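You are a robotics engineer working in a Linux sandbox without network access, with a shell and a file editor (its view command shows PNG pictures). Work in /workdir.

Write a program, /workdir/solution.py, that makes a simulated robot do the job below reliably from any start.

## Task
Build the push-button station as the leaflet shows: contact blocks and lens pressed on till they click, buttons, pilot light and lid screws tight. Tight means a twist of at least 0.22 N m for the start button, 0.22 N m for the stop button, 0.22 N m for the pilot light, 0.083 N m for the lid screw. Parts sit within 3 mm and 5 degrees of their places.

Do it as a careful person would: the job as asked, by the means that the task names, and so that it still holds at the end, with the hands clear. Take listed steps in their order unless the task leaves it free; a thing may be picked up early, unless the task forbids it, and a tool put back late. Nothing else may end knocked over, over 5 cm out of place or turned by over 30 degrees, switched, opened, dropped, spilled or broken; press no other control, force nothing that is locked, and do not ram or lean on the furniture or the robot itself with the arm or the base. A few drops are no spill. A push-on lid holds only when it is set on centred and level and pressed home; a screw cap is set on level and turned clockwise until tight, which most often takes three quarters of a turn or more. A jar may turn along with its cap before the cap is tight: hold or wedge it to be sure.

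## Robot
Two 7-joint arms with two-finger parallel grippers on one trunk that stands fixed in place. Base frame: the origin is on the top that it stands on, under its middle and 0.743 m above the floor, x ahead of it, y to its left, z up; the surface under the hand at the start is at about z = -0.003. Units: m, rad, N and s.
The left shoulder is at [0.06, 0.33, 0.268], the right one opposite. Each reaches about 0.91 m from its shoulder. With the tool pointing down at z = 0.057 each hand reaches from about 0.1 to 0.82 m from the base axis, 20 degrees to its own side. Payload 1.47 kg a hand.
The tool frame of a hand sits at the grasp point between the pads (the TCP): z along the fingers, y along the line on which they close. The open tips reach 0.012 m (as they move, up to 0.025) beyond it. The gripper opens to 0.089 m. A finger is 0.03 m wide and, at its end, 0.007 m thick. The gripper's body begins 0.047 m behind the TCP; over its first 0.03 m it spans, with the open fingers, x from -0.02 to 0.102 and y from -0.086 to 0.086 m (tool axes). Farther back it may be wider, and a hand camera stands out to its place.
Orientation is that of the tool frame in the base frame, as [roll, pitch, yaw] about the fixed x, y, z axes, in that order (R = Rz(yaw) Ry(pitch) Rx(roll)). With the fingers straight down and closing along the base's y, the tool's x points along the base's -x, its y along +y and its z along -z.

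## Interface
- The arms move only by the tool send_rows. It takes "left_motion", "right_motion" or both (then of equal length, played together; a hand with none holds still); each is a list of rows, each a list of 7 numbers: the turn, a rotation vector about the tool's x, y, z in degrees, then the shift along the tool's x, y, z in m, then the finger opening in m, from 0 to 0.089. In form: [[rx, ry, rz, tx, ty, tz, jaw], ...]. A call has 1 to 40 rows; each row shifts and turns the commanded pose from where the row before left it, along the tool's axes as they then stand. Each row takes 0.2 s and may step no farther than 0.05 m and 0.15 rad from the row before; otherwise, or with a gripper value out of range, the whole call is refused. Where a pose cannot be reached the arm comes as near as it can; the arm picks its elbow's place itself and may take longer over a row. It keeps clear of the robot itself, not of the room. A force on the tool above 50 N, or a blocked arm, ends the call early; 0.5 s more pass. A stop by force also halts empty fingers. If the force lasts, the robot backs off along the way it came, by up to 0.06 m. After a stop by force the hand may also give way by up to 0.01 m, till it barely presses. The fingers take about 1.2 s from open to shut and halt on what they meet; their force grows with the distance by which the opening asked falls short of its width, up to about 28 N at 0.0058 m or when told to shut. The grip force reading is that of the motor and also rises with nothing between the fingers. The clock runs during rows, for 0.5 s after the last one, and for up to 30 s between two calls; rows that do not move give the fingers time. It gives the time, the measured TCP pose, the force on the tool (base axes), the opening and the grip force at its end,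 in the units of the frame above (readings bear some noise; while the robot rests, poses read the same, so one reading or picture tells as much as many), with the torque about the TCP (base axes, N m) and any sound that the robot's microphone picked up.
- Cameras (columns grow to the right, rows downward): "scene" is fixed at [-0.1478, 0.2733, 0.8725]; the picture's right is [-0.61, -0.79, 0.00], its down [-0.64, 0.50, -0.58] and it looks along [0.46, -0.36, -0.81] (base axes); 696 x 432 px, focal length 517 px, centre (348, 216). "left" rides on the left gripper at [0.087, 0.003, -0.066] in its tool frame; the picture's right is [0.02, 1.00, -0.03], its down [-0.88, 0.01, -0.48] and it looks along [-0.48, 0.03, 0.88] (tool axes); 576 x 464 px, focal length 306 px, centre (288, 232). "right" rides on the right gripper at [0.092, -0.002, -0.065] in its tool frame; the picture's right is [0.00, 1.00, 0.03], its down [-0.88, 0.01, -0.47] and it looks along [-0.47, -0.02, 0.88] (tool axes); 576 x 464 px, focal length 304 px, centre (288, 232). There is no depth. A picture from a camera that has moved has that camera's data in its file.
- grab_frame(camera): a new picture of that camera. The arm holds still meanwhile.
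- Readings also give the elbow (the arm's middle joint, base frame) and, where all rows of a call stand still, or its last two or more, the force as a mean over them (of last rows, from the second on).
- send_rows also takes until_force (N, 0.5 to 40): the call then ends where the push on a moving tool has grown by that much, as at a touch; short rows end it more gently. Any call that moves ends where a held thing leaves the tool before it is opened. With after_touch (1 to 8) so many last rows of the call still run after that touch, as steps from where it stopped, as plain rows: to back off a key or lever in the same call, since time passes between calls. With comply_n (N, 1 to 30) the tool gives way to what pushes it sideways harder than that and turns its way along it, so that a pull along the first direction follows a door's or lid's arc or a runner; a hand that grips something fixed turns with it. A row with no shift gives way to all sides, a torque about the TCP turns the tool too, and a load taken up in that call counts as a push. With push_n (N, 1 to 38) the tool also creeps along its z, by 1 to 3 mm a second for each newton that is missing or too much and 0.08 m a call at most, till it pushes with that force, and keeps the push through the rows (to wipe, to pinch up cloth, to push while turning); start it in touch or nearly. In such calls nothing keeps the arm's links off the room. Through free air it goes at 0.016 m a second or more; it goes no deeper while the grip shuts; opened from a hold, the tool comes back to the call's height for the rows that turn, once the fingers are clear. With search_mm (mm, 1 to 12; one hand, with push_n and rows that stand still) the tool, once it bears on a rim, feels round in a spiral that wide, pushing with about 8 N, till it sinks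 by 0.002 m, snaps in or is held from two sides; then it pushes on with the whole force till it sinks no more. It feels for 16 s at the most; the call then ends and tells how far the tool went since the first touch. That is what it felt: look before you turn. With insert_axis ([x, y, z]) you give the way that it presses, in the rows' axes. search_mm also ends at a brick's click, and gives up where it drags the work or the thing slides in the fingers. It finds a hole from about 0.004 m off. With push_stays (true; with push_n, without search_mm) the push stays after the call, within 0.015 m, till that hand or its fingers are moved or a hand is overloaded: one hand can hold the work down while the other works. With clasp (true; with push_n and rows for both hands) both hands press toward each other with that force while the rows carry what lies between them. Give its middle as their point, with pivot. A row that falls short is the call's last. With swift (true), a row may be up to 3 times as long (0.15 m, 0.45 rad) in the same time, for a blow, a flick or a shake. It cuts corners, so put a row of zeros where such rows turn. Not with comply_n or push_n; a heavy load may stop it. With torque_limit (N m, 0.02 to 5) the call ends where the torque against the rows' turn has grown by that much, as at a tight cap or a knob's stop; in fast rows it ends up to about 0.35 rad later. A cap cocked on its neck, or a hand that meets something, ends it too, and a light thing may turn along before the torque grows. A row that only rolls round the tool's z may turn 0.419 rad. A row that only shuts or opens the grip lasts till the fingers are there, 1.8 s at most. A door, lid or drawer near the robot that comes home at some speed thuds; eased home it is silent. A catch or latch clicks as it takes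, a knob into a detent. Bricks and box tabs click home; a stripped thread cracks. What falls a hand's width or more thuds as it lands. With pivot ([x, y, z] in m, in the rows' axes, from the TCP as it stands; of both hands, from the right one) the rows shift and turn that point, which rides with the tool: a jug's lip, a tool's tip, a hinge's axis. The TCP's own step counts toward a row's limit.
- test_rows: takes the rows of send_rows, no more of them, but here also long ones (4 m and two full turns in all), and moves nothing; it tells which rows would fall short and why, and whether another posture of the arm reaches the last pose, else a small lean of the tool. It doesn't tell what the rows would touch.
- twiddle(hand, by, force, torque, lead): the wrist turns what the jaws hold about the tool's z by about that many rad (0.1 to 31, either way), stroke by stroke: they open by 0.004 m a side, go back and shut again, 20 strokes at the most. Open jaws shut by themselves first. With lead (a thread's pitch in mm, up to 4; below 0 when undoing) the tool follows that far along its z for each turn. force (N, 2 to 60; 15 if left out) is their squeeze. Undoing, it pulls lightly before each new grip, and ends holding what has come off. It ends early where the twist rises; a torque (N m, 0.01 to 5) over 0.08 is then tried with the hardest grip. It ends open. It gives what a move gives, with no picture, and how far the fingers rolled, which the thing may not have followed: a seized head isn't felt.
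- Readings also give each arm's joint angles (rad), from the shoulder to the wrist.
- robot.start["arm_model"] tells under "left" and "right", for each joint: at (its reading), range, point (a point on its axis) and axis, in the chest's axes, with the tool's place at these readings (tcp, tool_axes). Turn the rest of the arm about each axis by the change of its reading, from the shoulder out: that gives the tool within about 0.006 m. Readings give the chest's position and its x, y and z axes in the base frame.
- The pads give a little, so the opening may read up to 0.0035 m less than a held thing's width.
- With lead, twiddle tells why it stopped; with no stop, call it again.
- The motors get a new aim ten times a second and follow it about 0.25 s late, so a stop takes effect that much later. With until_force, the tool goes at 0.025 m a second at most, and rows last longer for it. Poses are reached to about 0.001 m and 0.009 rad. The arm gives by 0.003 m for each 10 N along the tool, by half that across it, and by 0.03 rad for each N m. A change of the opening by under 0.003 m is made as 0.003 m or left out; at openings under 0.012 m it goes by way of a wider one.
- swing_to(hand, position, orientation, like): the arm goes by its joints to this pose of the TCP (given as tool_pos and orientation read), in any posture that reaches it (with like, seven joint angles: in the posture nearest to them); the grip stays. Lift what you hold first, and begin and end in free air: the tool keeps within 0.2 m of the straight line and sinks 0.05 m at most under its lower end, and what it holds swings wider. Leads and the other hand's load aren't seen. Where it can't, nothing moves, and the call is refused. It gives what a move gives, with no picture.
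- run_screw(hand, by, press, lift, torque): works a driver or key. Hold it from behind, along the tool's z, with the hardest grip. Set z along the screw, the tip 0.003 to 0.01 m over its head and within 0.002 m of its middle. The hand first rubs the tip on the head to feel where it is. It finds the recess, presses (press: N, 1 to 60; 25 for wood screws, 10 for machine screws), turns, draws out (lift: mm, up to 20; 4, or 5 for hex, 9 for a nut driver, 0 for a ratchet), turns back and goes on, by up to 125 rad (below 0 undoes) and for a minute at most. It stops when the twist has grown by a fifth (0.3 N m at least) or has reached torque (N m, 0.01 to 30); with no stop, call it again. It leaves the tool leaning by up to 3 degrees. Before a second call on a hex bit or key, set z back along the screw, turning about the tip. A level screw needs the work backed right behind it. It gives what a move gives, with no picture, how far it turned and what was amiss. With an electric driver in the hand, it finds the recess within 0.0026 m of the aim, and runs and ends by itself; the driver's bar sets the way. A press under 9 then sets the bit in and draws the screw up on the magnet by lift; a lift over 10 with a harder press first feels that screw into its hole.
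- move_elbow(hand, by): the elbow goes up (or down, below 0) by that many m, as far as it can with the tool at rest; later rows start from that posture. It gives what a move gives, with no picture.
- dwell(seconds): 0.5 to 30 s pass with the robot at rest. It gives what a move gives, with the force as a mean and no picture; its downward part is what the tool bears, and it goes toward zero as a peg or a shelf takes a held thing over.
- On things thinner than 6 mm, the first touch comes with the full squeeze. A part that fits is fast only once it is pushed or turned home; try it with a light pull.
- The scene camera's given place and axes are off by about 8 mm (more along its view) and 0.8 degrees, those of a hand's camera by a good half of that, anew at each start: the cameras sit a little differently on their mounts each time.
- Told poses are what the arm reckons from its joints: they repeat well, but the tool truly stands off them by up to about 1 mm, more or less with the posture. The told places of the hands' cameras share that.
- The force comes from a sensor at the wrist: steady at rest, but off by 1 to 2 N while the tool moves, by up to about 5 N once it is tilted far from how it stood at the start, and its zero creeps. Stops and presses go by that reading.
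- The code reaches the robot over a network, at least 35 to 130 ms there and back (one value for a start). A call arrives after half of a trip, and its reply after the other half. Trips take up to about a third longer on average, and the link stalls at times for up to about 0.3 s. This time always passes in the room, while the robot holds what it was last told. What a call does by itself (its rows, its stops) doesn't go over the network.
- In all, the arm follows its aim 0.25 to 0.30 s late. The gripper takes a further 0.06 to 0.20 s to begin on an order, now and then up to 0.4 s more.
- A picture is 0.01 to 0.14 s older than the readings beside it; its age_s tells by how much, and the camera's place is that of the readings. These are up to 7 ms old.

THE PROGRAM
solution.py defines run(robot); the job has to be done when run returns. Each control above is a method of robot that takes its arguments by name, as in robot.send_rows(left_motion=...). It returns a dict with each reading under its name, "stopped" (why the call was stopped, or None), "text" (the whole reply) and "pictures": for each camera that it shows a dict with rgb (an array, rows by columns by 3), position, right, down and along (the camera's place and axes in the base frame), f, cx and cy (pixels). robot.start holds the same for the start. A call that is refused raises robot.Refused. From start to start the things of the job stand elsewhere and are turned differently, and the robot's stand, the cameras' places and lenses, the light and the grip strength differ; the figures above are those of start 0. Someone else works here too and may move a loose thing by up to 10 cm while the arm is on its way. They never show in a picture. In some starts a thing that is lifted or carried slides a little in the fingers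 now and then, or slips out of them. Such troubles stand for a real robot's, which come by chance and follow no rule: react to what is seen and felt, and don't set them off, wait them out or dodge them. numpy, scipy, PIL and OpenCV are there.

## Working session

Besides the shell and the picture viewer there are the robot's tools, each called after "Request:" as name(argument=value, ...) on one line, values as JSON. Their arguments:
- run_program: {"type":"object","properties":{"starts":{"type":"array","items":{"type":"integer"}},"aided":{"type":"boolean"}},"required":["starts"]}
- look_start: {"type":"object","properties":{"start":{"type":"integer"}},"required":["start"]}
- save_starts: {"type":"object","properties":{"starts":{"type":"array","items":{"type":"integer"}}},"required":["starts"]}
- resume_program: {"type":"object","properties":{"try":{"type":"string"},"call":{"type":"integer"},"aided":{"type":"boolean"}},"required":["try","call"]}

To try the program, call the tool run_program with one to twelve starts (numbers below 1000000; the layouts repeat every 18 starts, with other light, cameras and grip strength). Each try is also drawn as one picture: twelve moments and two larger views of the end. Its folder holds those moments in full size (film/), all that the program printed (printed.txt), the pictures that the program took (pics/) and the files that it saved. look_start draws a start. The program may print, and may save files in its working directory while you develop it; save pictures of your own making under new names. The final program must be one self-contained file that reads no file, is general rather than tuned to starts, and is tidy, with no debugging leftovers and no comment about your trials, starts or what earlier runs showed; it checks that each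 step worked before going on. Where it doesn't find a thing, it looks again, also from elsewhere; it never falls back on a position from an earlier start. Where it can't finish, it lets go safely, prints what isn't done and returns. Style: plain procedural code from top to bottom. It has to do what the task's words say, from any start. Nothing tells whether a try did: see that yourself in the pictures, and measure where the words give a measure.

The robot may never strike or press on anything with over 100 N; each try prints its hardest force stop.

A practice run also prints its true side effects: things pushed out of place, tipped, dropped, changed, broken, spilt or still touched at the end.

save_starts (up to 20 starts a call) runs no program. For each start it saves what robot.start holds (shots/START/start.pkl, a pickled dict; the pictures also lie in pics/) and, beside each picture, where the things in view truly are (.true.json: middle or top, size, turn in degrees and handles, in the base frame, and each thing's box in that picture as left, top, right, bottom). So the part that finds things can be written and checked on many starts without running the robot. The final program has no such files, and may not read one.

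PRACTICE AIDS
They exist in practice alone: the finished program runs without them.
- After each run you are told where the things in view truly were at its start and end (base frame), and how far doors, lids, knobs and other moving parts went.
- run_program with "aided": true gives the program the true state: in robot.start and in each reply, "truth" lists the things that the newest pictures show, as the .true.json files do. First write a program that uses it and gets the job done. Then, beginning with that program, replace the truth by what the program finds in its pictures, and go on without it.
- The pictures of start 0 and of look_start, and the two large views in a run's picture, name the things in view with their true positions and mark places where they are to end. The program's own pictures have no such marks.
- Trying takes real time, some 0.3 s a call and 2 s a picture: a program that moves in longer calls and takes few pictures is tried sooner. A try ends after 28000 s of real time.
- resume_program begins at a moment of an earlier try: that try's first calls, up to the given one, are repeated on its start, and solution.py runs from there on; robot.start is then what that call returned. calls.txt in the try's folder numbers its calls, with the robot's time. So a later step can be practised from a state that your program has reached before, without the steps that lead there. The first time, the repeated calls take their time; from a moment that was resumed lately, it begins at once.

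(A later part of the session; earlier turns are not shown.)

```bash
cd /workdir && cat src/p4_motion.py
```

```text
# ---------------------------------------------------------------- arms: kinematics and room

def load_arms(start):
    chest, axes = np.array(start["chest position"]), np.array(start["chest axes"]).T
    S["arm"] = {}
    for hand in HANDS:
        model = start["arm_model"][hand]
        S["arm"][hand] = {"at": np.array(model["at"]), "range": np.array(model["range"]),
                          "point": np.array(model["point"]) @ axes.T + chest, "axis": unit(model["axis"]) @ axes.T,
                          "tcp": axes @ model["tcp"] + chest, "R": spin(rotvec(axes @ np.array(model["tool_axes"]).T))}


def shoulder(hand):
    return S["arm"][hand]["point"][0]


def from_columns(points):
    """The level distance from the nearest of the shoulders and the mast between them."""
    return np.min([norm(points[..., :2] - foot[:2]) for foot in (*map(shoulder, HANDS), 0 * EZ)], 0)


def other_hand(hand):
    return HANDS[1 - HANDS.index(hand)]


def forward(hand, q):
    """Tool places, tool axes, joint points and joint axes for an array of postures."""
    arm = S["arm"][hand]
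    R, t, points, axes = np.tile(np.eye(3), (len(q), 1, 1)), np.zeros((len(q), 3)), [], []
    for i, (point, axis) in enumerate(zip(arm["point"], arm["axis"])):
        points.append(R @ point + t)
        axes.append(R @ axis)
        R = R @ spin(np.outer(q[:, i] - arm["at"][i], axis))
        t = points[-1] - R @ point
    return R @ arm["tcp"] + t, R @ arm["R"], np.stack(points, 1), np.stack(axes, 1)


def inverse(hand, p, R, q, rounds=30, margin=0.02):
    """Postures with a high elbow for arrays of poses, starting from q, and what they miss by."""
    low, high = S["arm"][hand]["range"].T + [[margin], [-margin]]
    low[5] = 2 * margin
    for k in range(rounds):
        p0, R0, points, axes = forward(hand, q)
        miss = np.c_[p - p0, 0.3 * rotvec(R @ R0.transpose(0, 2, 1))][..., None]
        JT = np.concatenate([np.cross(axes, p0[:, None] - points), 0.3 * axes], 2)
        drift = (-q * [0, 0, 0.3, 0, 0.05, 0, 0] * (k < rounds - 5))[..., None]
        for _ in range(2):
            J = JT.transpose(0, 2, 1)
            step = (drift + JT @ np.linalg.solve(J @ JT + 1e-4 * np.eye(6), miss - J @ drift))[..., 0]
            JT = JT * ~((q <= low) & (step < 0) | (q >= high) & (step > 0))[..., None]
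        q = np.clip(q + step / np.maximum(1, np.abs(step).max(1, keepdims=True) / 0.5), low, high)
    return q, norm(miss[..., 0])


def strain(hand, q):
    """A cost that grows as postures near a joint's stop, a stretched arm or a straight wrist."""
    low, high = S["arm"][hand]["range"].T
    slack = np.minimum(q - low, high - q)
    return (np.sum(np.maximum(0.45 - slack, 0) ** 2, 1) * 12 + np.abs(q[:, 2]) + 0.25 * np.abs(q[:, 4])
            + 0.08 * np.abs(q[:, 6]) + 4 * np.maximum(0.9 - q[:, 3], 0) + 3 * np.maximum(0.45 - q[:, 5], 0)
            + np.maximum(-0.9 - q[:, 1], 0) + np.maximum(np.abs(q[:, 4]) - 1.3, 0))


def postures(hand, poses):
    """The easiest posture for each pose and its cost, which is infinite out of reach."""
    p, R = (np.array([pose[k] for pose in poses]) for k in (0, 1))
    wrist = p - 0.25 * R[:, :, 2] - shoulder(hand)
    swivel = np.arctan2(wrist[:, 1], wrist[:, 0]) * np.sign(S["arm"][hand]["axis"][0][2])
    seeds = np.repeat([[0, 0, 0, 2, 0, 1.2, roll] for roll in (-2.0, 0.0, 2.0)], len(p), axis=0)
    seeds[:, 0] = np.tile(swivel, 3)
    q, miss = inverse(hand, np.tile(p, (3, 1)), np.tile(R, (3, 1, 1)), seeds, margin=0.08)
    cost = (strain(hand, q) + (miss > 0.5 * MM) * (100 + 1000 * miss)).reshape(3, -1)
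    return q.reshape(3, -1, 7)[cost.argmin(0), np.arange(len(p))], np.where(cost.min(0) < 100, cost.min(0), np.inf)


def gripper_boxes(jaw):
    """Low and high corners of the boxes that hold one half of the gripper, in tool axes."""
    w, t = jaw / MM / 2, pad_tip(jaw) / MM
    return np.array([[(-15.7, w, -47), (15.7, w + 7, t + 1)], [(-7.5, w, -47), (7.5, w + 14, t - 14)],
                     [(-19, w, -47), (19, w + 28, t - 38)], [(-20, 0, -80), (20, max(w + 42, 60), -47)],
                     [(20, 0, -140), (102, 24, -47)], [(-40, 0, -150), (40, 60, -77)],
                     [(-46, 0, -290), (46, 46, -150)]]) * MM


def lowest(boxes, up):
    """The least height of the gripper's boxes over the tool point, for an upward way in tool axes."""
    ups = np.array([up, up * [1, -1, 1]])[:, None]
    return np.minimum(boxes[:, 0] * ups, boxes[:, 1] * ups).sum(-1).min()


def over_table(p, R, jaw):
    return p[2] - S["table"] + lowest(gripper_boxes(jaw)[2:], R[2])


def clearance(p, R, jaw, cloud):
    """The gripper's distance from the cloud and the wall; the table counts for all but the fingers."""
    boxes, (normal, distance) = gripper_boxes(jaw), S["wall"]
    least = min(over_table(p, R, jaw), distance - p @ normal + lowest(boxes, -normal @ R) - 0.05)
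    local = (cloud - p) @ R
    local[:, 1] = np.abs(local[:, 1])
    local = local[(local[:, 1] < 0.13) & (np.abs(local[:, 0] - 0.03) < 0.12) & (local[:, 2] < 0.07)]
    for k, (low, high) in enumerate(boxes):
        out = np.maximum(low - local, local - high)
        gap = norm(np.maximum(out, 0)).min(initial=0.04)
        least = min(least, gap if k < 3 else gap - 4 * MM)
    return min(least, 0.036)


def spine(hand, q):
    """Points along the arm: six from the wrist to the elbow, then the upper arm, the hand and its camera."""
    p, R, points = (value[0] for value in forward(hand, q[None])[:3])
    return np.vstack([np.linspace(points[5], points[3], 6), np.linspace(points[2], points[1], 5),
                      p + np.array([(0, 0, -0.24), (0, 0, -0.17), (0, 0, -0.1), (0.06, 0, -0.1)]) @ R.T])


def arm_clearance(points, cloud):
    """The distance of the arm along these points from the table, the wall and the cloud."""
    forearm = points[:6]
    tall = cloud[cloud[:, 2] > forearm[:, 2].min() - 0.11]
    return min(norm(tall[:, None] - forearm).min(initial=1.0), forearm[:, 2].min() - S["table"],
               S["wall"][1] - (forearm @ S["wall"][0]).max() - 0.03) - 0.06


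def self_clearance(hand, points, other=None):
    """Its distance from the mast and from the other arm as it rests."""
    other = S["resting"][other_hand(hand)] if other is None else other
    return min(norm(points[:, :2]).min() - 0.095, norm(other[:, None] - points).min() - 0.135)


def placed(without=()):
    """The parts whose places are known and that are in no hand; what is seated goes with the base."""
    parts = [part for part in S["parts"] if part["t"] is not None and "held" not in part
             and not any(part is other for other in without)]
    return [part for part in parts if not part.get("seated") or parts[0] is S["base"]]


def obstacles(without=(), coarse=False, held=True):
    """Points on the fixtures, on the placed parts and, unless that is to be planned anew, on the hand that holds the station."""
    cloud = np.vstack([S["fixtures"]] + [to_world(part, part["shape"]["cloud"]) for part in placed(without)]
                      + ([S["brace"]["cloud"]] if held and S["brace"] else []))
    if coarse:
        cell = np.floor(cloud / 0.012).astype(np.int64) @ [1, 1000, 1000000]
        cloud = cloud[np.unique(cell, return_index=True)[1]]
    return cloud


# ---------------------------------------------------------------- arms: moves

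def lose(part, how):
    """Gives up the step, as the part is no longer where it was thought to be; the base's old place stays barred meanwhile."""
    part.update(hint=middle(part), t=part["t"] if part is S["base"] else None, seated=False)
    part.pop("held", None)
    raise RuntimeError(f"the {part['kind']} {how}")


def command(control, **arguments):
    """Calls the robot and follows what the hands hold."""
    reply = S["last"] = getattr(S["robot"], control)(**arguments)
    S["heard"] += str(reply.get("heard", ""))
    for part in S["parts"]:
        if "held" in part:
            hold(part["held"], part, *part["in hand"])
            if "left the tool" in str(reply["stopped"]) or reading(part["held"], "width") < part["width"] - 4 * MM:
                lose(part, "slipped out of the fingers")
    return reply


def hold(hand, part, offset, axes):
    """Notes how the part sits in the hand."""
    p, R = tool(hand)
    part.update({"held": hand, "in hand": (offset, axes), "t": p + R @ offset, "R": R @ axes})


def reading(hand, name):
    return np.array(S["last"][f"{hand}_{name}"], float)


def tool(hand):
    return reading(hand, "tool_pos"), Rotation.from_euler("xyz", reading(hand, "orientation")).as_matrix()


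def aim(hand):
    """The pose from which the next row starts: the last one asked, unless the free tool reads otherwise."""
    (p, R), (p0, R0) = tool(hand), S["aim"].get(hand, tool(hand))
    if norm(reading(hand, "force") - S["unloaded"][hand]) > 2.5:
        return p0, R0
    if norm(p - p0) > 1.3 * MM or norm(rotvec(R0.T @ R)) > 0.012:
        return p, R
    return p0 + 0.3 * (p - p0), R0 @ spin(0.3 * rotvec(R0.T @ R))


def send(hand, rows, **options):
    for first in range(0, len(rows), 40):
        motion = [[float(value) for value in row] for row in rows[first:first + 40]]
        reply = command("send_rows", **{f"{hand}_motion": motion}, **options)
        if reply["stopped"] or "push_n" in options:
            S["aim"].pop(hand, None)
        if reply["stopped"]:
            break
    return reply


def hold_still(hand, rows=1, **options):
    return send(hand, [[0] * 6 + [S["jaw"][hand]]] * rows, **options)


def set_jaw(hand, jaw):
    S["jaw"][hand] = float(np.clip(jaw, 0, OPEN))
    hold_still(hand)
    return float(reading(hand, "width"))


def move(hand, p, R=None, step=0.035, **options):
    """Takes the tool along a straight line."""
    p0, R0 = aim(hand)
    twist = np.zeros(3) if R is None else rotvec(R0.T @ R)
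    count = int(np.ceil(max(norm(p - p0) / step, norm(twist) / 0.13, 1)))
    rows = [[*np.degrees(twist / count), *((p - p0) @ R0 @ spin(twist * k / count) / count), S["jaw"][hand]]
            for k in range(count)]
    S["aim"][hand] = p, R0 if R is None else R
    return send(hand, rows, **options)


def line_poses(start, end, gap=0.03):
    twist = rotvec(start[1].T @ end[1])
    shares = np.linspace(0, 1, int(max(norm(end[0] - start[0]) / gap, norm(twist) / 0.25)) + 2)
    return start[0] + np.outer(shares, end[0] - start[0]), start[1] @ spin(np.outer(shares, twist))


def follow(hand, q, start, end):
    """The posture in which a straight move ends, or None where the arm cannot follow it."""
    for p, R in zip(*line_poses(start, end, 0.06)):
        q, miss = inverse(hand, p[None], R[None], q[None], 8)
        q = q[0]
        if miss[0] > MM:
            return None
    return q


def path_clearance(hand, places, axes, cloud):
    """The least room that the gripper and what it holds have along these poses."""
    least = min(clearance(p, R, max(S["jaw"][hand], 0.04), cloud) for p, R in zip(places, axes))
    for part in S["parts"]:
        if part.get("held") == hand:
            offset, axes_in_hand = part["in hand"]
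            points = to_world({**part, "t": offset, "R": axes_in_hand}, part["shape"]["outline"])
            for p, R in zip(places, axes):
                world = points @ R.T + p
                near = cloud[(cloud[:, 2] > world[:, 2].min() - 0.04) & (norm(cloud - p) < 0.2)]
                least = min(least, norm(near[:, None] - world).min(initial=1.0) - 0.008, world[:, 2].min() - S["table"])
    return least


def raised(hand, pose, q, height):
    """The pose lifted to a height: clear of the robot's columns, off the wrist's stop and within the arm's length."""
    p, R, arm = vec(*pose[0][:2], max(pose[0][2], height)), pose[1], S["arm"][hand]
    rise = p[2] - pose[0][2]
    outs = p + np.clip(0.23 - from_columns(p), 0, rise) * np.array([turn(EZ, azimuth)[:, 0] for azimuth in range(-60, 61, 20)])
    p = outs[np.argmax(from_columns(outs) + 0.3 * outs[:, 0])]
    roll = np.clip(np.clip(q[6], -2.7, 2.7) - q[6], -4 * rise, 4 * rise)
    wrist = p - 0.25 * R[:, 2] - shoulder(hand)
    excess = norm(wrist[:2]) - np.sqrt(max(0.68 ** 2 - wrist[2] ** 2, 0.01))
    return p - unit(wrist * [1, 1, 0]) * np.clip(excess, 0, rise), R @ spin(roll * arm["axis"][6] @ arm["R"])


def is_clear(hand, start, end, cloud):
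    """Whether a straight move has room enough, or at least nearly as much as its ends have."""
    places, axes = line_poses(start, end, 0.015)
    ends = path_clearance(hand, places[[0, -1]], axes[[0, -1]], cloud)
    return path_clearance(hand, places, axes, cloud) >= min(0.02, 0.8 * ends - MM, ends)


def swing_clearance(hand, q0, q1, cloud):
    path = q0 + np.outer(np.linspace(0, 1, int(np.abs(q1 - q0).max() / 0.12) + 4), q1 - q0)
    (places, axes), spines = forward(hand, path)[:2], [spine(hand, q) for q in path[::2]]
    return min(path_clearance(hand, places, axes, cloud), places[:, 2].min() - S["table"] - 0.04,
               *(min(arm_clearance(points, cloud), self_clearance(hand, points) + 0.015) for points in spines))


def work_with(hand):
    """Clears the other hand away and takes over the table's height as this hand reckons it."""
    if S["working"] != hand:
        if not S["brace"]:
            park(S["working"])
        step = S["level"].get(hand, S["table"]) - S["table"]
        for part in placed():
            part["t"] = part["t"] + EZ * step
        S.update(working=hand, table=S["table"] + step)


def travel(hand, p, R):
    """Takes the hand from free air to a pose in free air, over whatever stands between."""
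    work_with(hand)
    arrived = fly(hand, p, R)
    if S["brace"] and not arrived:
        S["avoid"].append((S["brace"]["hand"], *S["brace"]["pose"]))
    need(arrived, f"the {hand} arm did not get through")


def park_pose(hand):
    """Out to the hand's side or, where the wall is near, up beside its shoulder."""
    side, (normal, distance) = np.sign(shoulder(hand)[1]), S["wall"]
    room = distance - shoulder(hand) @ normal - 0.19
    azimuth, out = side * 80, vec(0.44, 0, 0.08)
    if room < max(0.25, turn(EZ, azimuth) @ out @ normal):
        azimuth, out = heading(normal) - side * np.degrees(np.arccos(np.clip(room / 0.26, -1, 1))), vec(0.26, 0, 0.2)
    return shoulder(hand) + turn(EZ, azimuth) @ out, pointing_down(azimuth)


def park(hand):
    fly(hand, *park_pose(hand))
    S["resting"] = {side: spine(side, postures(side, [park_pose(side)])[0][0]) for side in HANDS}


def swing(hand, q, pose=None, splits=3):
    """Goes by the joints to a posture. A wide arc is done in halves, so that the robot does not cut it short."""
    path = np.linspace(reading(hand, "joint angles"), q, 9)
    places, axes = forward(hand, path)[:2]
    chord, pose = np.linspace(places[0], places[-1], 30), pose or (places[-1], axes[-1])
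    if not splits or norm(places[:, None] - chord).min(1).max() < 0.12 and places[:, 2].min() > chord[:, 2].min() - 0.035:
        try:
            command("swing_to", hand=hand, position=pose[0].tolist(), like=q.tolist(),
                    orientation=Rotation.from_matrix(pose[1]).as_euler("xyz").tolist())
            S["aim"][hand] = pose
            return not S["last"]["stopped"]
        except S["robot"].Refused:
            splits = min(splits, 1)
    return splits > 0 and swing(hand, path[4], None, splits - 1) and swing(hand, q, pose, splits - 1)


def swing_route(hand, q0, q1, cloud, room):
    """The postures by which the arm gets from one to the other: directly, or drawn in on the way."""
    for share in (1, 0.5, 0.7, 0.3):
        via = q0 + share * (q1 - q0)
        if share < 1:
            via[1:6] = -0.45, 0, 2.15, 0, 1.44
        if swing_clearance(hand, q0, via, cloud) > room and (share == 1 or swing_clearance(hand, via, q1, cloud) > room):
            return [via, q1][share == 1:]
    return []


def goes_straight(hand, pose, q1, cloud):
    """Whether a straight move gets to the pose unhindered, and in about this posture."""
    q = follow(hand, reading(hand, "joint angles"), tool(hand), pose)
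    return q is not None and np.abs(q - q1).max() < 0.5 and is_clear(hand, tool(hand), pose, cloud)


def fly(hand, p, R):
    cloud, start, q0 = obstacles(coarse=True), tool(hand), reading(hand, "joint angles")
    q1 = postures(hand, [(p, R)])[0][0]
    if norm(p - start[0]) < 0.15 and norm(rotvec(start[1].T @ R)) < 0.6 and goes_straight(hand, (p, R), q1, cloud):
        return not move(hand, p, R)["stopped"]
    for room, height in itertools.product((0.018, 0.004, 0), (0.09, 0.12, 0.15, 0.19, 0.25, 0.32, 0.39)):
        over_start, over_goal = raised(hand, start, q0, S["table"] + height), raised(hand, (p, R), q1, S["table"] + height)
        qa, qb = follow(hand, q0, start, over_start), follow(hand, q1, (p, R), over_goal)
        stages = [] if qb is None else swing_route(hand, q0 if qa is None else qa, qb, cloud, room)
        if stages and is_clear(hand, start, over_start, cloud) and is_clear(hand, over_goal, (p, R), cloud):
            if norm(over_start[0] - start[0]) > 5 * MM and move(hand, *over_start)["stopped"]:
                return False
            if not all(swing(hand, q, over_goal if q is stages[-1] else None) for q in stages):
                if S["last"]["stopped"] or not goes_straight(hand, over_goal, qb, cloud) or move(hand, *over_goal)["stopped"]:
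                    return False
            return (norm(over_goal[0] - p) < 2 * MM or not move(hand, p, R)["stopped"]) and norm(tool(hand)[0] - p) < 0.01
    return False
```

```bash
cd /workdir && sed -n 1,270p src/p5_survey.py
```

```text
# ---------------------------------------------------------------- maps of the table

def cell_points(z=0.0):
    return np.dstack(np.meshgrid(np.arange(MAP_SIZE[0]), np.arange(MAP_SIZE[1]), [0])) * CELL + vec(*MAP_CORNER, z)


def on_map(view, image, z):
    """The image as it falls on the map's cells at this height."""
    camera = np.array([[view["f"], 0, view["mid"][0]], [0, view["f"], view["mid"][1]], [0, 0, 1]]) @ view["C"].T
    warp = camera @ np.c_[EX * CELL, EY * CELL, vec(*MAP_CORNER, z) - view["c"]]
    ahead = warp[2, 0] * np.arange(MAP_SIZE[0]) + warp[2, 1] * np.arange(MAP_SIZE[1])[:, None] + warp[2, 2] > 0
    return cv2.warpPerspective(image, warp, MAP_SIZE, flags=cv2.INTER_NEAREST | cv2.WARP_INVERSE_MAP) * ahead


def cell_of(points):
    index = np.clip(np.round((points[..., :2] - MAP_CORNER) / CELL).astype(int), 0, np.array(MAP_SIZE) - 1)
    return index[..., 1], index[..., 0]


def disc(cells):
    return cv2.getStructuringElement(cv2.MORPH_ELLIPSE, (2 * cells + 1, 2 * cells + 1))


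def plain_patches(view):
    """Labels the smooth patches whose tint is near the table's; the wall is one of them."""
    tone = cv2.GaussianBlur(tones(view), (0, 0), 2)
    slope = np.hypot(*(cv2.Sobel(tone[..., 2], cv2.CV_32F, k, 1 - k) for k in (0, 1))) / 8
    plain = (norm(tone[..., :2] - S["tint"][view["hand"]]) < 0.15) & (slope < 0.013) & (paint(view) > 0)
    return cv2.connectedComponents(cv2.erode(np.uint8(plain), disc(3)), connectivity=4, ltype=cv2.CV_16U)[1]


def find_wall(views):
    """Grows the known table top; the wall rises at that edge of it which has plain surface beyond."""
    points, top = cell_points(), S["home"]
    patches = [on_map(view, plain_patches(view), S["table"]) * (norm(points - view["c"]) < 1.0) for view in views]
    bare = [on_map(view, paint(view), S["table"]) & bit("table") > 0 for view in views]
    plain = sum(labels > 0 for labels in patches)
    for _ in range(4):
        votes = 0
        for labels, mask in zip(patches, bare):
            known = np.bincount(labels[top & mask], minlength=labels.max() + 1) / (np.bincount(labels.ravel()) + 1)
            votes = votes + ((known > 0.04)[labels] & mask & (labels > 0))
        pieces = cv2.connectedComponents(cv2.erode(np.uint8(S["home"] | (votes > 0.5 * plain)), disc(1)))[1]
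        top = pieces == np.median(pieces[S["home"]])
    S["top"] = top
    top, plain = (points[::3, ::3][mask[::3, ::3]] for mask in (top, plain > 0))
    best = -1
    for azimuth in range(-75, 76):
        normal = turn(EZ, azimuth)[:, 0]
        edge = np.percentile(top @ normal, 99.8)
        score = np.sum(top @ normal > edge - 0.05) * (50 + np.sum(np.abs(plain @ normal - edge - 0.1) < 0.08))
        if score > best:
            best, S["wall"] = score, (normal, edge + 0.012)


def carve(view):
    """Lowers the height map wherever the view looks through to the bare table."""
    bare = cv2.erode(np.uint8(paint(view) & bit("table") > 0), disc(1))
    for height in LAYERS:
        clear = on_map(view, bare, S["table"] + height) > 0
        S["height"][clear] = np.minimum(S["height"][clear], height)
        if abs(height - 0.15) < MM:
            S["aloft"] &= ~clear


def colour_votes(views, colours, z):
    """Per cell, the share of the views that show these colours at this height; near views count more."""
    votes, seen = np.zeros((2,) + MAP_SIZE[::-1], np.float32)
    for view in views:
        x, y = (np.float32(MAP_CORNER[k] + CELL * np.arange(MAP_SIZE[k]) - view["c"][k]) for k in (0, 1))
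        weight = np.maximum(x ** 2 + y[:, None] ** 2 + np.float32(view["c"][2] ** 2), 0.14) ** -2
        flat = on_map(view, paint(view), z)
        votes += weight * np.mean([flat & bit(colour) > 0 for colour in colours], 0, np.float32)
        seen += weight * (flat > 0)
    return votes / np.maximum(seen, 1e-6)


# ---------------------------------------------------------------- finding parts

def views_of(point, views, most):
    """The nearest views that have the point in sight."""
    showing = [view for view in views if unblocked(view, point + lattice([EX, EY], [0.01] * 2, 0.01)).all()]
    return sorted(showing, key=lambda view: norm(view["c"] - point))[:most]


def main_colour(kind):
    marks = {"base": "black", "lid": "yellow", "box": "yellow", "lens": "amber", "screw": "metal", "start": "green",
             "stop": "red", "pilot": "white", "driver": "red"}
    return marks.get(kind.split()[0], kind.split()[0])


def likely_places(kind, way, views, allowed):
    """Where patches of the kind's colour and size show in the views."""
    body = resting(kind, way, np.zeros(3))
    shape = body["shape"]
    marked = (shape["colour"] == COLOURS.index(main_colour(kind))) & ((shape["normal"] @ way.T)[:, 2] > 0.5)
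    top = to_world(body, shape["skin"][marked] if marked.any() else shape["skin"])
    colours = {"white": ("white", "bright", "bright")}.get(main_colour(kind), [main_colour(kind)])
    votes = colour_votes(views, colours, np.median(top[:, 2])) * allowed
    if kind == "screw":
        votes *= cv2.dilate(opened(S["height"] > 0, 4), disc(1)) == 0
    width = max(0.7 * np.sqrt(top[:, :2].var(0).sum()) / CELL, 1.5)
    soft = cv2.GaussianBlur(votes, (0, 0), width)
    halo = cv2.GaussianBlur(votes, (0, 0), 2.5 * width)
    peaks = (soft == cv2.dilate(soft, disc(int(width)))) & (soft > 0.1) & (halo < 0.75 * soft)
    return cell_points(middle(body)[2])[peaks][np.argsort(-(soft - 1.7 * halo)[peaks])]


def handle_places(views):
    """Where the screwdriver's colours show one over the other, above a wooden stand."""
    votes = sum(colour_votes(views, [colour], S["table"] + z) for colour, z in (("wood", 0.035), ("black", 0.165), ("red", 0.2)))
    votes = cv2.GaussianBlur(votes, (0, 0), 3) * open_ground()
    peaks = (votes == cv2.dilate(votes, disc(25))) & (votes > 0.8)
    return cell_points()[peaks][np.argsort(-votes[peaks])]


def settled(body, views, others):
    """The best fit within some millimetres of the body's place on the table, with its mark."""
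    shift = best_shift(body, views, lattice([EX, EY], [6 * MM] * 2, 0.6 * MM), 1.5, others)[0]
    fits = [refine({**body, "t": body["t"] + k * shift}, views, ON_TABLE, others, reaches=(6, 4, 3, 2, 2, 1)) for k in (0, 1)]
    return max(({**fit, "mark": judge(fit, views, others)} for fit in fits), key=lambda fit: fit["mark"])


def search(kind, way, place, views, span=None, others=()):
    """The best fit of a part that rests this way near the place, with its mark."""
    size = norm(np.ptp(S["shapes"][kind]["cloud"], axis=0))
    span = span or 0.006 + 0.15 * size
    shifts = lattice([EX, EY], [span] * 2, max(span / 9, 1.2 * MM))
    trials = []
    for yaw in np.arange(0, 1 if is_round(kind) and abs(way[2, 2]) > 0.99 else 360, 4 if size > 0.1 else 12):
        body = resting(kind, turn(EZ, yaw) @ way, place)
        shift, score = best_shift(body, views, shifts, 2.0, others)
        trials.append((score, {**body, "t": body["t"] + shift}))
    scores = np.array([score for score, _ in trials])
    peaks = np.flatnonzero((scores >= np.roll(scores, 1)) & (scores >= np.roll(scores, -1)))
    fits = [refine(trials[k][1], views, ON_TABLE, others) for k in peaks[np.argsort(-scores[peaks])][:4]]
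    if kind == "screw":
        fits += [turned(fit, turn(EZ, 180)) for fit in fits[:2]]
    fits = [settled(fit, views, others) if size > 0.1 or kind == "screw" else fit for fit in fits]
    return max(({**fit, "mark": judge(fit, views, others)} for fit in fits), key=lambda fit: fit["mark"])


def tracked(body, views, others):
    """The best fit of a large part that may have been pushed some way, from coarse to fine."""
    for span, sway in ((0.11, 10), (0.05, 4), (0.02, 1.5), (0.008, 0.6)):
        shifts = lattice([EX, EY], [span] * 2, span / 12.5)
        trials = [turned(body, turn(EZ, k * sway)) for k in range(-4, 5)]
        body, (shift, _) = max(((trial, best_shift(trial, views, shifts, 2.0, others)) for trial in trials), key=lambda pair: pair[1][1])
        body["t"] += shift
    return settled(body, views, others)


def is_large(kind):
    return kind in ("base", "lid", "box")


def convincing(fit):
    return fit["mark"] > (0.2 if fit["kind"] == "base" else 0.26)


def overlap(a, b):
    """The larger share of either body's outline points that lie within the other."""
    return max(inside(one["shape"], to_body(one, to_world(two, two["shape"]["cloud"][::5])), 1.5 * MM).mean()
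               for one, two in ((a, b), (b, a)))


def rated(fit, views):
    """The fit with its merit, which is its mark less what other things right beside it make doubtful.
    A plate that shows no lettering lies on its face."""
    if family(fit["kind"]) == "plate" and fit["R"][2, 2] > 0:
        strip = to_world(fit, (lattice([EX, EY], [11, 2.5], 0.7) + vec(0, -24, 4)) * MM)
        if np.mean([np.log(sample(view["soft"], project(view, strip)).mean(1) + 6).std() for view in views]) < 0.045:
            fit = {**fit, "t": to_world(fit, 4 * MM * EZ), "R": fit["R"] @ turn(EY, 180)}
    return {**fit, "merit": fit["mark"] * (0.2 + 0.8 * surround(fit, views, "table") ** 2)}


def sightings(kind, ways, views, allowed, most):
    """Fits of this kind at the likeliest places that no other part takes, the best first."""
    found, allowed = [], allowed & (cv2.dilate(footprints(placed()), disc(2)) == 0)
    for way in ways:
        for place in likely_places(kind, way, views, allowed)[:most]:
            near = views_of(place, views, 3)
            if near:
                found.append(rated(search(kind, way, place, near), near))
    distinct = []
    for fit in sorted(found, key=lambda fit: -fit["merit"]):
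        if all(overlap(fit, other) < 0.4 for other in distinct + placed()):
            distinct.append(fit)
    return distinct


def filled(mask):
    """The cells within the outline of the mask."""
    cells = np.zeros(MAP_SIZE[::-1], np.uint8)
    return cv2.fillConvexPoly(cells, cv2.convexHull(cv2.findNonZero(np.uint8(mask))), 1) if mask.any() else cells


def table_top():
    return filled(S["top"]) > 0


def open_ground():
    """The table top within reach, but for the robot's feet and the leaflet."""
    points, covered = cell_points()[..., :2], (S["height"] > 0) & table_top()
    leaflet = opened(covered & (points @ S["wall"][0][:2] > S["wall"][1] - 0.3), 35)
    leaflet = cv2.dilate(cv2.dilate(leaflet, disc(17)) & opened(covered, 12), disc(7))
    return (cv2.erode(filled(S["top"]), disc(8)) > leaflet) & (from_columns(points) > 0.065) & (from_columns(points) < 0.88)


def find_parts(views):
    """Takes the parts that the views leave no doubt about; the colourful ones come first."""
    allowed = open_ground()
    kinds = {part["kind"] for part in S["parts"] if part["t"] is None} - {"driver"}
    for kind in sorted(kinds, key=lambda kind: (main_colour(kind) not in HUES, is_round(kind), kind)):
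        wanted = [part for part in S["parts"] if part["kind"] == kind and part["t"] is None]
        for part, fit in zip(wanted, sightings(kind, resting_ways(kind)[:1], views, allowed, 16 if kind == "screw" else 8)):
            if fit["merit"] > max(0.26, 0.85 * fit["mark"] * (family(kind) in ("plate", "screw"))):
                part.update(fit)


def footprints(parts):
    mask = np.zeros(MAP_SIZE[::-1], np.uint8)
    for part in parts:
        cells = np.int32(cell_of(to_world(part, part["shape"]["cloud"]))[::-1]).T.copy()
        cv2.fillConvexPoly(mask, cv2.convexHull(cells), 1)
    return mask


def opened(mask, cells):
    return cv2.morphologyEx(np.uint8(mask), cv2.MORPH_OPEN, disc(cells))


def map_fixtures():
    """Points on all that stands on the table but the parts: stands, the screwdriver, the leaflet and the robot."""
    parts, points = footprints(part for part in placed() if part is not S["driver"]), cell_points()
    standing, from_wall = (S["height"] > 0.006) & table_top(), S["wall"][1] - points @ S["wall"][0]
    cores = opened(standing & (cv2.dilate(parts, disc(4)) == 0), 3)
    height = S["height"] * standing * cv2.dilate(cores, disc(4)) * (cv2.dilate(parts, disc(1)) == 0)
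    S["height"][(height == 0) & (cv2.dilate(parts, disc(8)) > 0)] = 0
    handle = cv2.dilate(opened(S["aloft"] & (height > 0.03), 3), disc(2)) > 0
    low = (cv2.dilate(np.uint8(handle), disc(22)) == 0) & S["wooden"]
    height[low] = np.minimum(height[low], 0.025)
    height[handle] = np.maximum(height[handle], 0.23)
    if "stand" in S:
        around = norm((points - S["stand"]["t"])[..., :2]) < 0.07
        height[around] = np.minimum(height[around], 0.075)
    leaflet = opened((height > 0) & (from_wall > 0) & (from_wall < 0.3), 35)
    if leaflet.any():
        foot = np.percentile(from_wall[leaflet > 0], 99.5) + 0.006
        face = (cv2.dilate(leaflet, disc(18)) > 0) & (from_wall < foot)
        height[face] = np.minimum(S["height"] * (height > 0), 2.4 * (foot - from_wall))[face]
    for hand in HANDS:
        out = (points - shoulder(hand))[..., :2]
        height[np.abs(out).max(-1) < 0.08] = 0.003 * (height > 0)[np.abs(out).max(-1) < 0.08]
        height[norm(out) < 0.066] = 0.02
        height[norm(out) < 0.056] = LAYERS[-1]
    height[norm(points) < 0.056] = LAYERS[-1]
    clouds = []
    for low, high in zip(LAYERS, LAYERS[1:]):
        above = np.uint8(height > low + MM)
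        outer = (above > cv2.erode(above, disc(2))) | (above > 0) & (height < high + MM)
        gap = 2 if low < 0.06 else 4
        clouds.append(points[::gap, ::gap][outer[::gap, ::gap]] + EZ * (S["table"] + high - 2 * MM))
    S["fixtures"], S["taken"] = np.vstack(clouds), (height > 0) | ~table_top()


# ---------------------------------------------------------------- looking around

def snap(hand):
```

```bash
cd /workdir && sed -n 270,510p src/p5_survey.py
```

```text
def snap(hand):
    """A picture from the hand. It hangs free for that, so its force and twist readings are the sensor's zero."""
    picture = S["robot"].grab_frame(camera=hand)["pictures"][hand]
    S["unloaded"][hand], S["untwisted"] = reading(hand, "force"), reading(hand, "wrist_torque")[2]
    return make_view(picture, hand, tool(hand), float(reading(hand, "width")))


def camera_pose(hand, target, distance, R):
    """The tool pose with these axes whose camera has the target in its middle."""
    place, along = S["camera"][hand]
    return target - R @ (place + distance * along), R


def learn_tint(hand, views):
    """The table's tint in this hand's camera, from the ground between the shoulders and the hands."""
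    points = cell_points(S["table"])[S["home"]][::20]
    seen = np.vstack([sample(tones(view), project(view, points[unblocked(view, points)]))[:, :2] for view in views])
    tint = np.median(seen, 0)
    for radius in (0.15, 0.08, 0.06):
        tint = np.median(seen[norm(seen - tint) < max(radius, np.percentile(norm(seen - tint), 10))], 0)
    S["tint"][hand] = tint


def begin(robot):
    S.update(robot=robot, last=robot.start, scale=1.0, table=-0.005, working="left", camera={}, aim={},
             tint={}, level={}, jaw={hand: OPEN for hand in HANDS}, mount={hand: np.zeros(6) for hand in HANDS},
             wall=(EX, 0.55), shapes=kit_shapes(), height=np.full(MAP_SIZE[::-1], LAYERS[-1], np.float32),
             aloft=np.ones(MAP_SIZE[::-1], bool), brace=None, heard="", avoid=[], shaken=False,
             unloaded={hand: np.zeros(3) for hand in HANDS})
    S["in a row"], S["steps"] = 0, [[{"kind": kind, "seat": vec(*seat)} for kind, *seat in step] for step in STEPS]
    S["base"], S["driver"] = {"kind": "base"}, {"kind": "driver"}
    S["parts"] = [S["base"], *sum(S["steps"], []), S["driver"]]
    for part in S["parts"]:
        part.update(shape=S["shapes"][part["kind"]], t=None)
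    S["in vain"] = {kind: [] for kind in S["shapes"]}
    load_arms(robot.start)
    corners, S["resting"] = [], {hand: spine(hand, reading(hand, "joint angles")) for hand in HANDS}
    for hand in HANDS:
        picture, (p, R) = robot.start["pictures"][hand], tool(hand)
        S["camera"][hand] = ((picture["position"] - p) @ R, picture["along"] @ R)
        corners += [shoulder(hand) * [1, 0.6, 0] + 0.04 * EX, 0.75 * p]
    S["ahead"] = (tool("left")[0] + tool("right")[0]) / 2
    home = cv2.convexHull(np.int32(cell_of(np.array(corners))[::-1]).T.copy())
    S["home"] = cv2.fillConvexPoly(np.zeros(MAP_SIZE[::-1], np.uint8), home, 1) > 0
    S["fixtures"] = lattice([EX, EY], [0.6, 0.8], 0.03) + vec(0.5, 0, 0.25)


def look_around(hand):
    """Pictures all round from near the hand's start; they also show how its camera sits."""
    p, R = tool(hand)
    out = (p - shoulder(hand)) * [1, 1, 0]
    move(hand, vec(*p[:2], max(p[2], 0.36)))
    place, views = vec(*(shoulder(hand) + unit(out) * min(norm(out), 0.36))[:2], 0.36), []
    side = np.sign(np.cross(out, R[:, 0])[2])
    for roll, jaw in ((135, OPEN), (45, 0.05), (-45, 0.015), (-135, OPEN)):
        S["jaw"][hand] = jaw
        move(hand, place, pointing_down(heading(out) + side * roll))
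        views.append(snap(hand))
    rough_mount(hand, views)
    for view in views:
        set_mount(view, S["mount"][hand])
    learn_tint(hand, views)
    return views


def view_from(hand, target, distance, leans, azimuths=range(0, 360, 30)):
    """A picture with the target in its middle, from the easiest of these poses; None if there is none."""
    choices = [(azimuth, lean) for azimuth in azimuths for lean in leans]
    poses = [camera_pose(hand, target, distance, pointing_down(*choice)) for choice in choices]
    q, cost = postures(hand, poses)
    cost += [0.04 * abs(lean - leans[0]) + 0.2 * norm(rotvec(R.T @ tool(hand)[1])) for (_, lean), (_, R) in zip(choices, poses)]
    cloud = obstacles(coarse=True)
    for k in np.argsort(cost)[:np.isfinite(cost).sum()]:
        points = spine(hand, q[k])
        if min(path_clearance(hand, *zip(poses[k]), cloud), arm_clearance(points, cloud), self_clearance(hand, points) - 0.02) > 0.02:
            work_with(hand)
            return snap(hand) if fly(hand, *poses[k]) else None
    return None


def close_ups(hand, target, distance, leans=(0, 14, -10, 28), count=3):
    """Pictures of the target from all round."""
    sector = 360 // count
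    views = [view_from(hand, target, distance, leans, range(first, first + sector - 30, 20)) for first in range(0, 360, sector)]
    return [view for view in views if view]


def nearest_hand(point):
    return min(HANDS, key=lambda hand: norm(point - shoulder(hand)))


def sweep(offset):
    """Pictures straight down on the table, in rows along the wall."""
    normal, distance = S["wall"]
    along = np.cross(EZ, normal)
    centre = S["ahead"] @ along
    spots = [normal * (distance - back - offset) + along * (centre + side + offset) + 0.41 * EZ
             for side in (0.42, 0.21, 0, -0.21, -0.42) for back in (0.26, 0.5)]
    views, top = [], table_top()
    for hand in sorted(HANDS, key=lambda hand: hand != S["working"]):
        for spot in spots:
            if nearest_hand(spot) == hand and top[cell_of(spot)]:
                views.append(view_from(hand, spot, 0, (28, 14, 0)))
    return [view for view in views if view]


def calibrate(views):
    """Finds the lid and the base, and from them the kit's scale, the table's height and the cameras' seats."""
    base, (lid,) = S["base"], S["steps"][2]
    base["t"] = lid["t"] = None
    fits = []
    for S["scale"] in (0.95, 1.0, 1.05):
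        fits += [(fit["mark"], S["scale"], fit) for fit in sightings("lid", [np.eye(3)], views, open_ground(), 2)]
    need(fits, "the lid was not found")
    _, S["scale"], fit = max(fits, key=lambda entry: entry[0])
    lid.update(fit)
    fine_mount(nearest_hand(lid["t"]), views, [lid], (6, 4, 3, 2, 2, 1))
    S["table"] = lid["t"][2]
    fits = sightings("base", [np.eye(3)], views, open_ground(), 3)
    need(fits, "the base was not found")
    base.update(fits[0])
    map_fixtures()
    scales = []
    for hand in sorted(HANDS, key=lambda hand: hand != nearest_hand(lid["t"])):
        near = min((lid, base), key=lambda part: norm(part["t"] - shoulder(hand)) + 0.25 * (part is base))
        close = close_ups(hand, middle(near), 0.2) or close_ups(hand, middle(near), 0.33, (28, -14, 42))
        need(close, "there is no view of the station")
        views += close
        for _ in range(2):
            fit = search(near["kind"], np.eye(3), middle(near), close)
            if fit["mark"] > judge(near, close):
                near.update(fit)
            fine_mount(hand, views, [base, lid])
        need(judge(near, close) > 0.25, f"the {near['kind']} was not found")
        S["table"] = S["level"][hand] = near["t"][2]
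        scales += [S["scale"]] * len(close) * (2 if near is lid else 1)
    S["scale"] = np.mean(scales)
    base["t"][2] = lid["t"][2] = S["table"]


def propped(fit, views, others):
    """Fits near this one in which the part lies on or against something."""
    tips = [np.eye(3)] + [turn(turn(EZ, k) @ np.cross(EZ, fit["R"][:, 1] + 0.01 * EX), 14) for k in range(0, 360, 90)]
    found = []
    for tip in tips[:1 if is_round(fit["kind"]) else 5]:
        body = refine(turned({**fit, "t": fit["t"] + 5 * MM * EZ}, tip), views, LOOSE, others, reaches=(12, 10, 8, 6, 4, 3, 2, 2))
        tilted = angle_between(body["R"][2], fit["R"][2]) > 3.5 and (fit["kind"] == "driver" or not is_round(fit["kind"]))
        if to_world(body, body["shape"]["cloud"])[:, 2].min() - S["table"] > (-2.5 if tilted else 2.5) * MM:
            found.append({**body, "mark": judge(body, views, others) - 0.1})
    return found


def inspect(kind, place):
    """The best fit, in close-ups, of a part of this kind near the place; None if there is no view of it."""
    hand, distance = nearest_hand(place), 0.24 if is_large(kind) or kind == "driver" else 0.17
    views = close_ups(hand, place, distance) or close_ups(hand, place, distance + 0.1, (14, 28, -14, 42))
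    others = [part for part in placed() if norm(middle(part) - place) < 0.12]
    near, fits = norm((cell_points() - place)[..., :2]) < 0.03, []
    for k, way in enumerate(resting_ways(kind)[:1 if family(kind) == "plate" else 3] if views else []):
        fit = search(kind, way, [*likely_places(kind, way, views, near), place][0], views, others=others)
        fits += [{**fit, "mark": fit["mark"] - 0.02 * k} for fit in [fit] + propped(fit, views, others)]
    return rated(max(fits, key=lambda fit: fit["mark"]), views) if fits else None


def pick_out(part, views, allowed):
    """Checks the likeliest sightings of the part from near by and takes the best, if it convinces.
    Places that were checked in vain before fall back in the queue."""
    kind, fits = part["kind"], []
    found = [fit for fit in sightings(kind, resting_ways(kind), views, allowed, 16 if kind == "screw" else 6) if fit["merit"] > 0.06]
    found.sort(key=lambda fit: -fit["merit"] * 0.4 ** sum(norm(middle(fit) - place) < 0.015 for place in S["in vain"][kind]))
    for sighting in found[:3]:
        if all(fit["merit"] < 0.3 and fit["mark"] < 0.5 for fit in fits):
            fit = inspect(kind, middle(sighting))
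            if fit and (fit["mark"] > 0.3 or kind == "screw" and fit["merit"] > 0.22):
                fits += [fit] if all(overlap(fit, other) < 0.4 for other in placed()) else []
            else:
                S["in vain"][kind].append(middle(sighting))
    if fits:
        part.update(max(fits, key=lambda fit: fit["mark"] + fit["merit"]))
        map_fixtures()


def look_near(part, hint):
    """Looks for a part on the table round the place where it was last seen."""
    place = vec(*hint[:2], S["table"])
    near = norm(cell_points(S["table"]) - place) < 0.25
    pick_out(part, close_ups(nearest_hand(place), place, 0.3, (14, 28, 0, -14)), open_ground() & near)


def look_on_station(part):
    """Looks for a part that has come to lie in the base or on the lid."""
    base, kind, fits = S["base"], part["kind"], []
    views, over = close_ups(nearest_hand(base["t"]), middle(base), 0.2), cv2.dilate(footprints([base]), disc(8)) > 0
    others = [base] + [other for other in placed() if other.get("seated")]
    for level in np.array((4, 11, 24, 37) if base["kind"] == "base" else (59, 62)) * MM * S["scale"]:
        lowered = [{**view, "c": view["c"] - level * EZ} for view in views]
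        for way in resting_ways(kind)[:1 if family(kind) == "plate" else 3]:
            for place in likely_places(kind, way, lowered, over)[:3]:
                fit = search(kind, way, place, lowered, others=[{**other, "t": other["t"] - level * EZ} for other in others])
                fits.append({**fit, "t": fit["t"] + level * EZ})
    for fit in sorted(fits, key=lambda fit: -fit["mark"])[:4]:
        fits += [{**tipped, "mark": tipped["mark"] + 0.07} for tipped in propped(fit, views, others)]
    fits = [fit for fit in fits if fit["mark"] > 0.36 and all(overlap(fit, other) < 0.3 for other in others[1:])]
    if fits:
        part.update(rated(max(fits, key=lambda fit: fit["mark"]), views))


def look_for(part):
    """Finds a part whose place is not known."""
    for offset in (0.04, -0.06):
        if part["t"] is None:
            pick_out(part, sweep(offset), open_ground())
        if part["t"] is None and part is not S["base"]:
            look_on_station(part)
    need(part["t"] is not None, f"the {part['kind']} was not found")


def survey():
    """Finds the wall, the fixtures and the parts."""
    views = look_around("left") + look_around("right")
    find_wall(views)
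    park("right")
    for offset in (0, 0.08, -0.08):
        views += sweep(offset)
        find_wall(views)
        for view in views:
            carve(view)
        S["wooden"] = cv2.dilate(opened(colour_votes(views, ["wood"], S["table"] + 0.01) > 0.6, 3), disc(10)) > 0
        if attempt(calibrate, views):
            break
    need(len(S["level"]) == 2, "the base and the lid were not found")
    find_parts(views)
    map_fixtures()
    for part in reversed(S["parts"][:-1]):
        if part["t"] is None:
            pick_out(part, views, open_ground())
    S["handles"] = handle_places(views)
```

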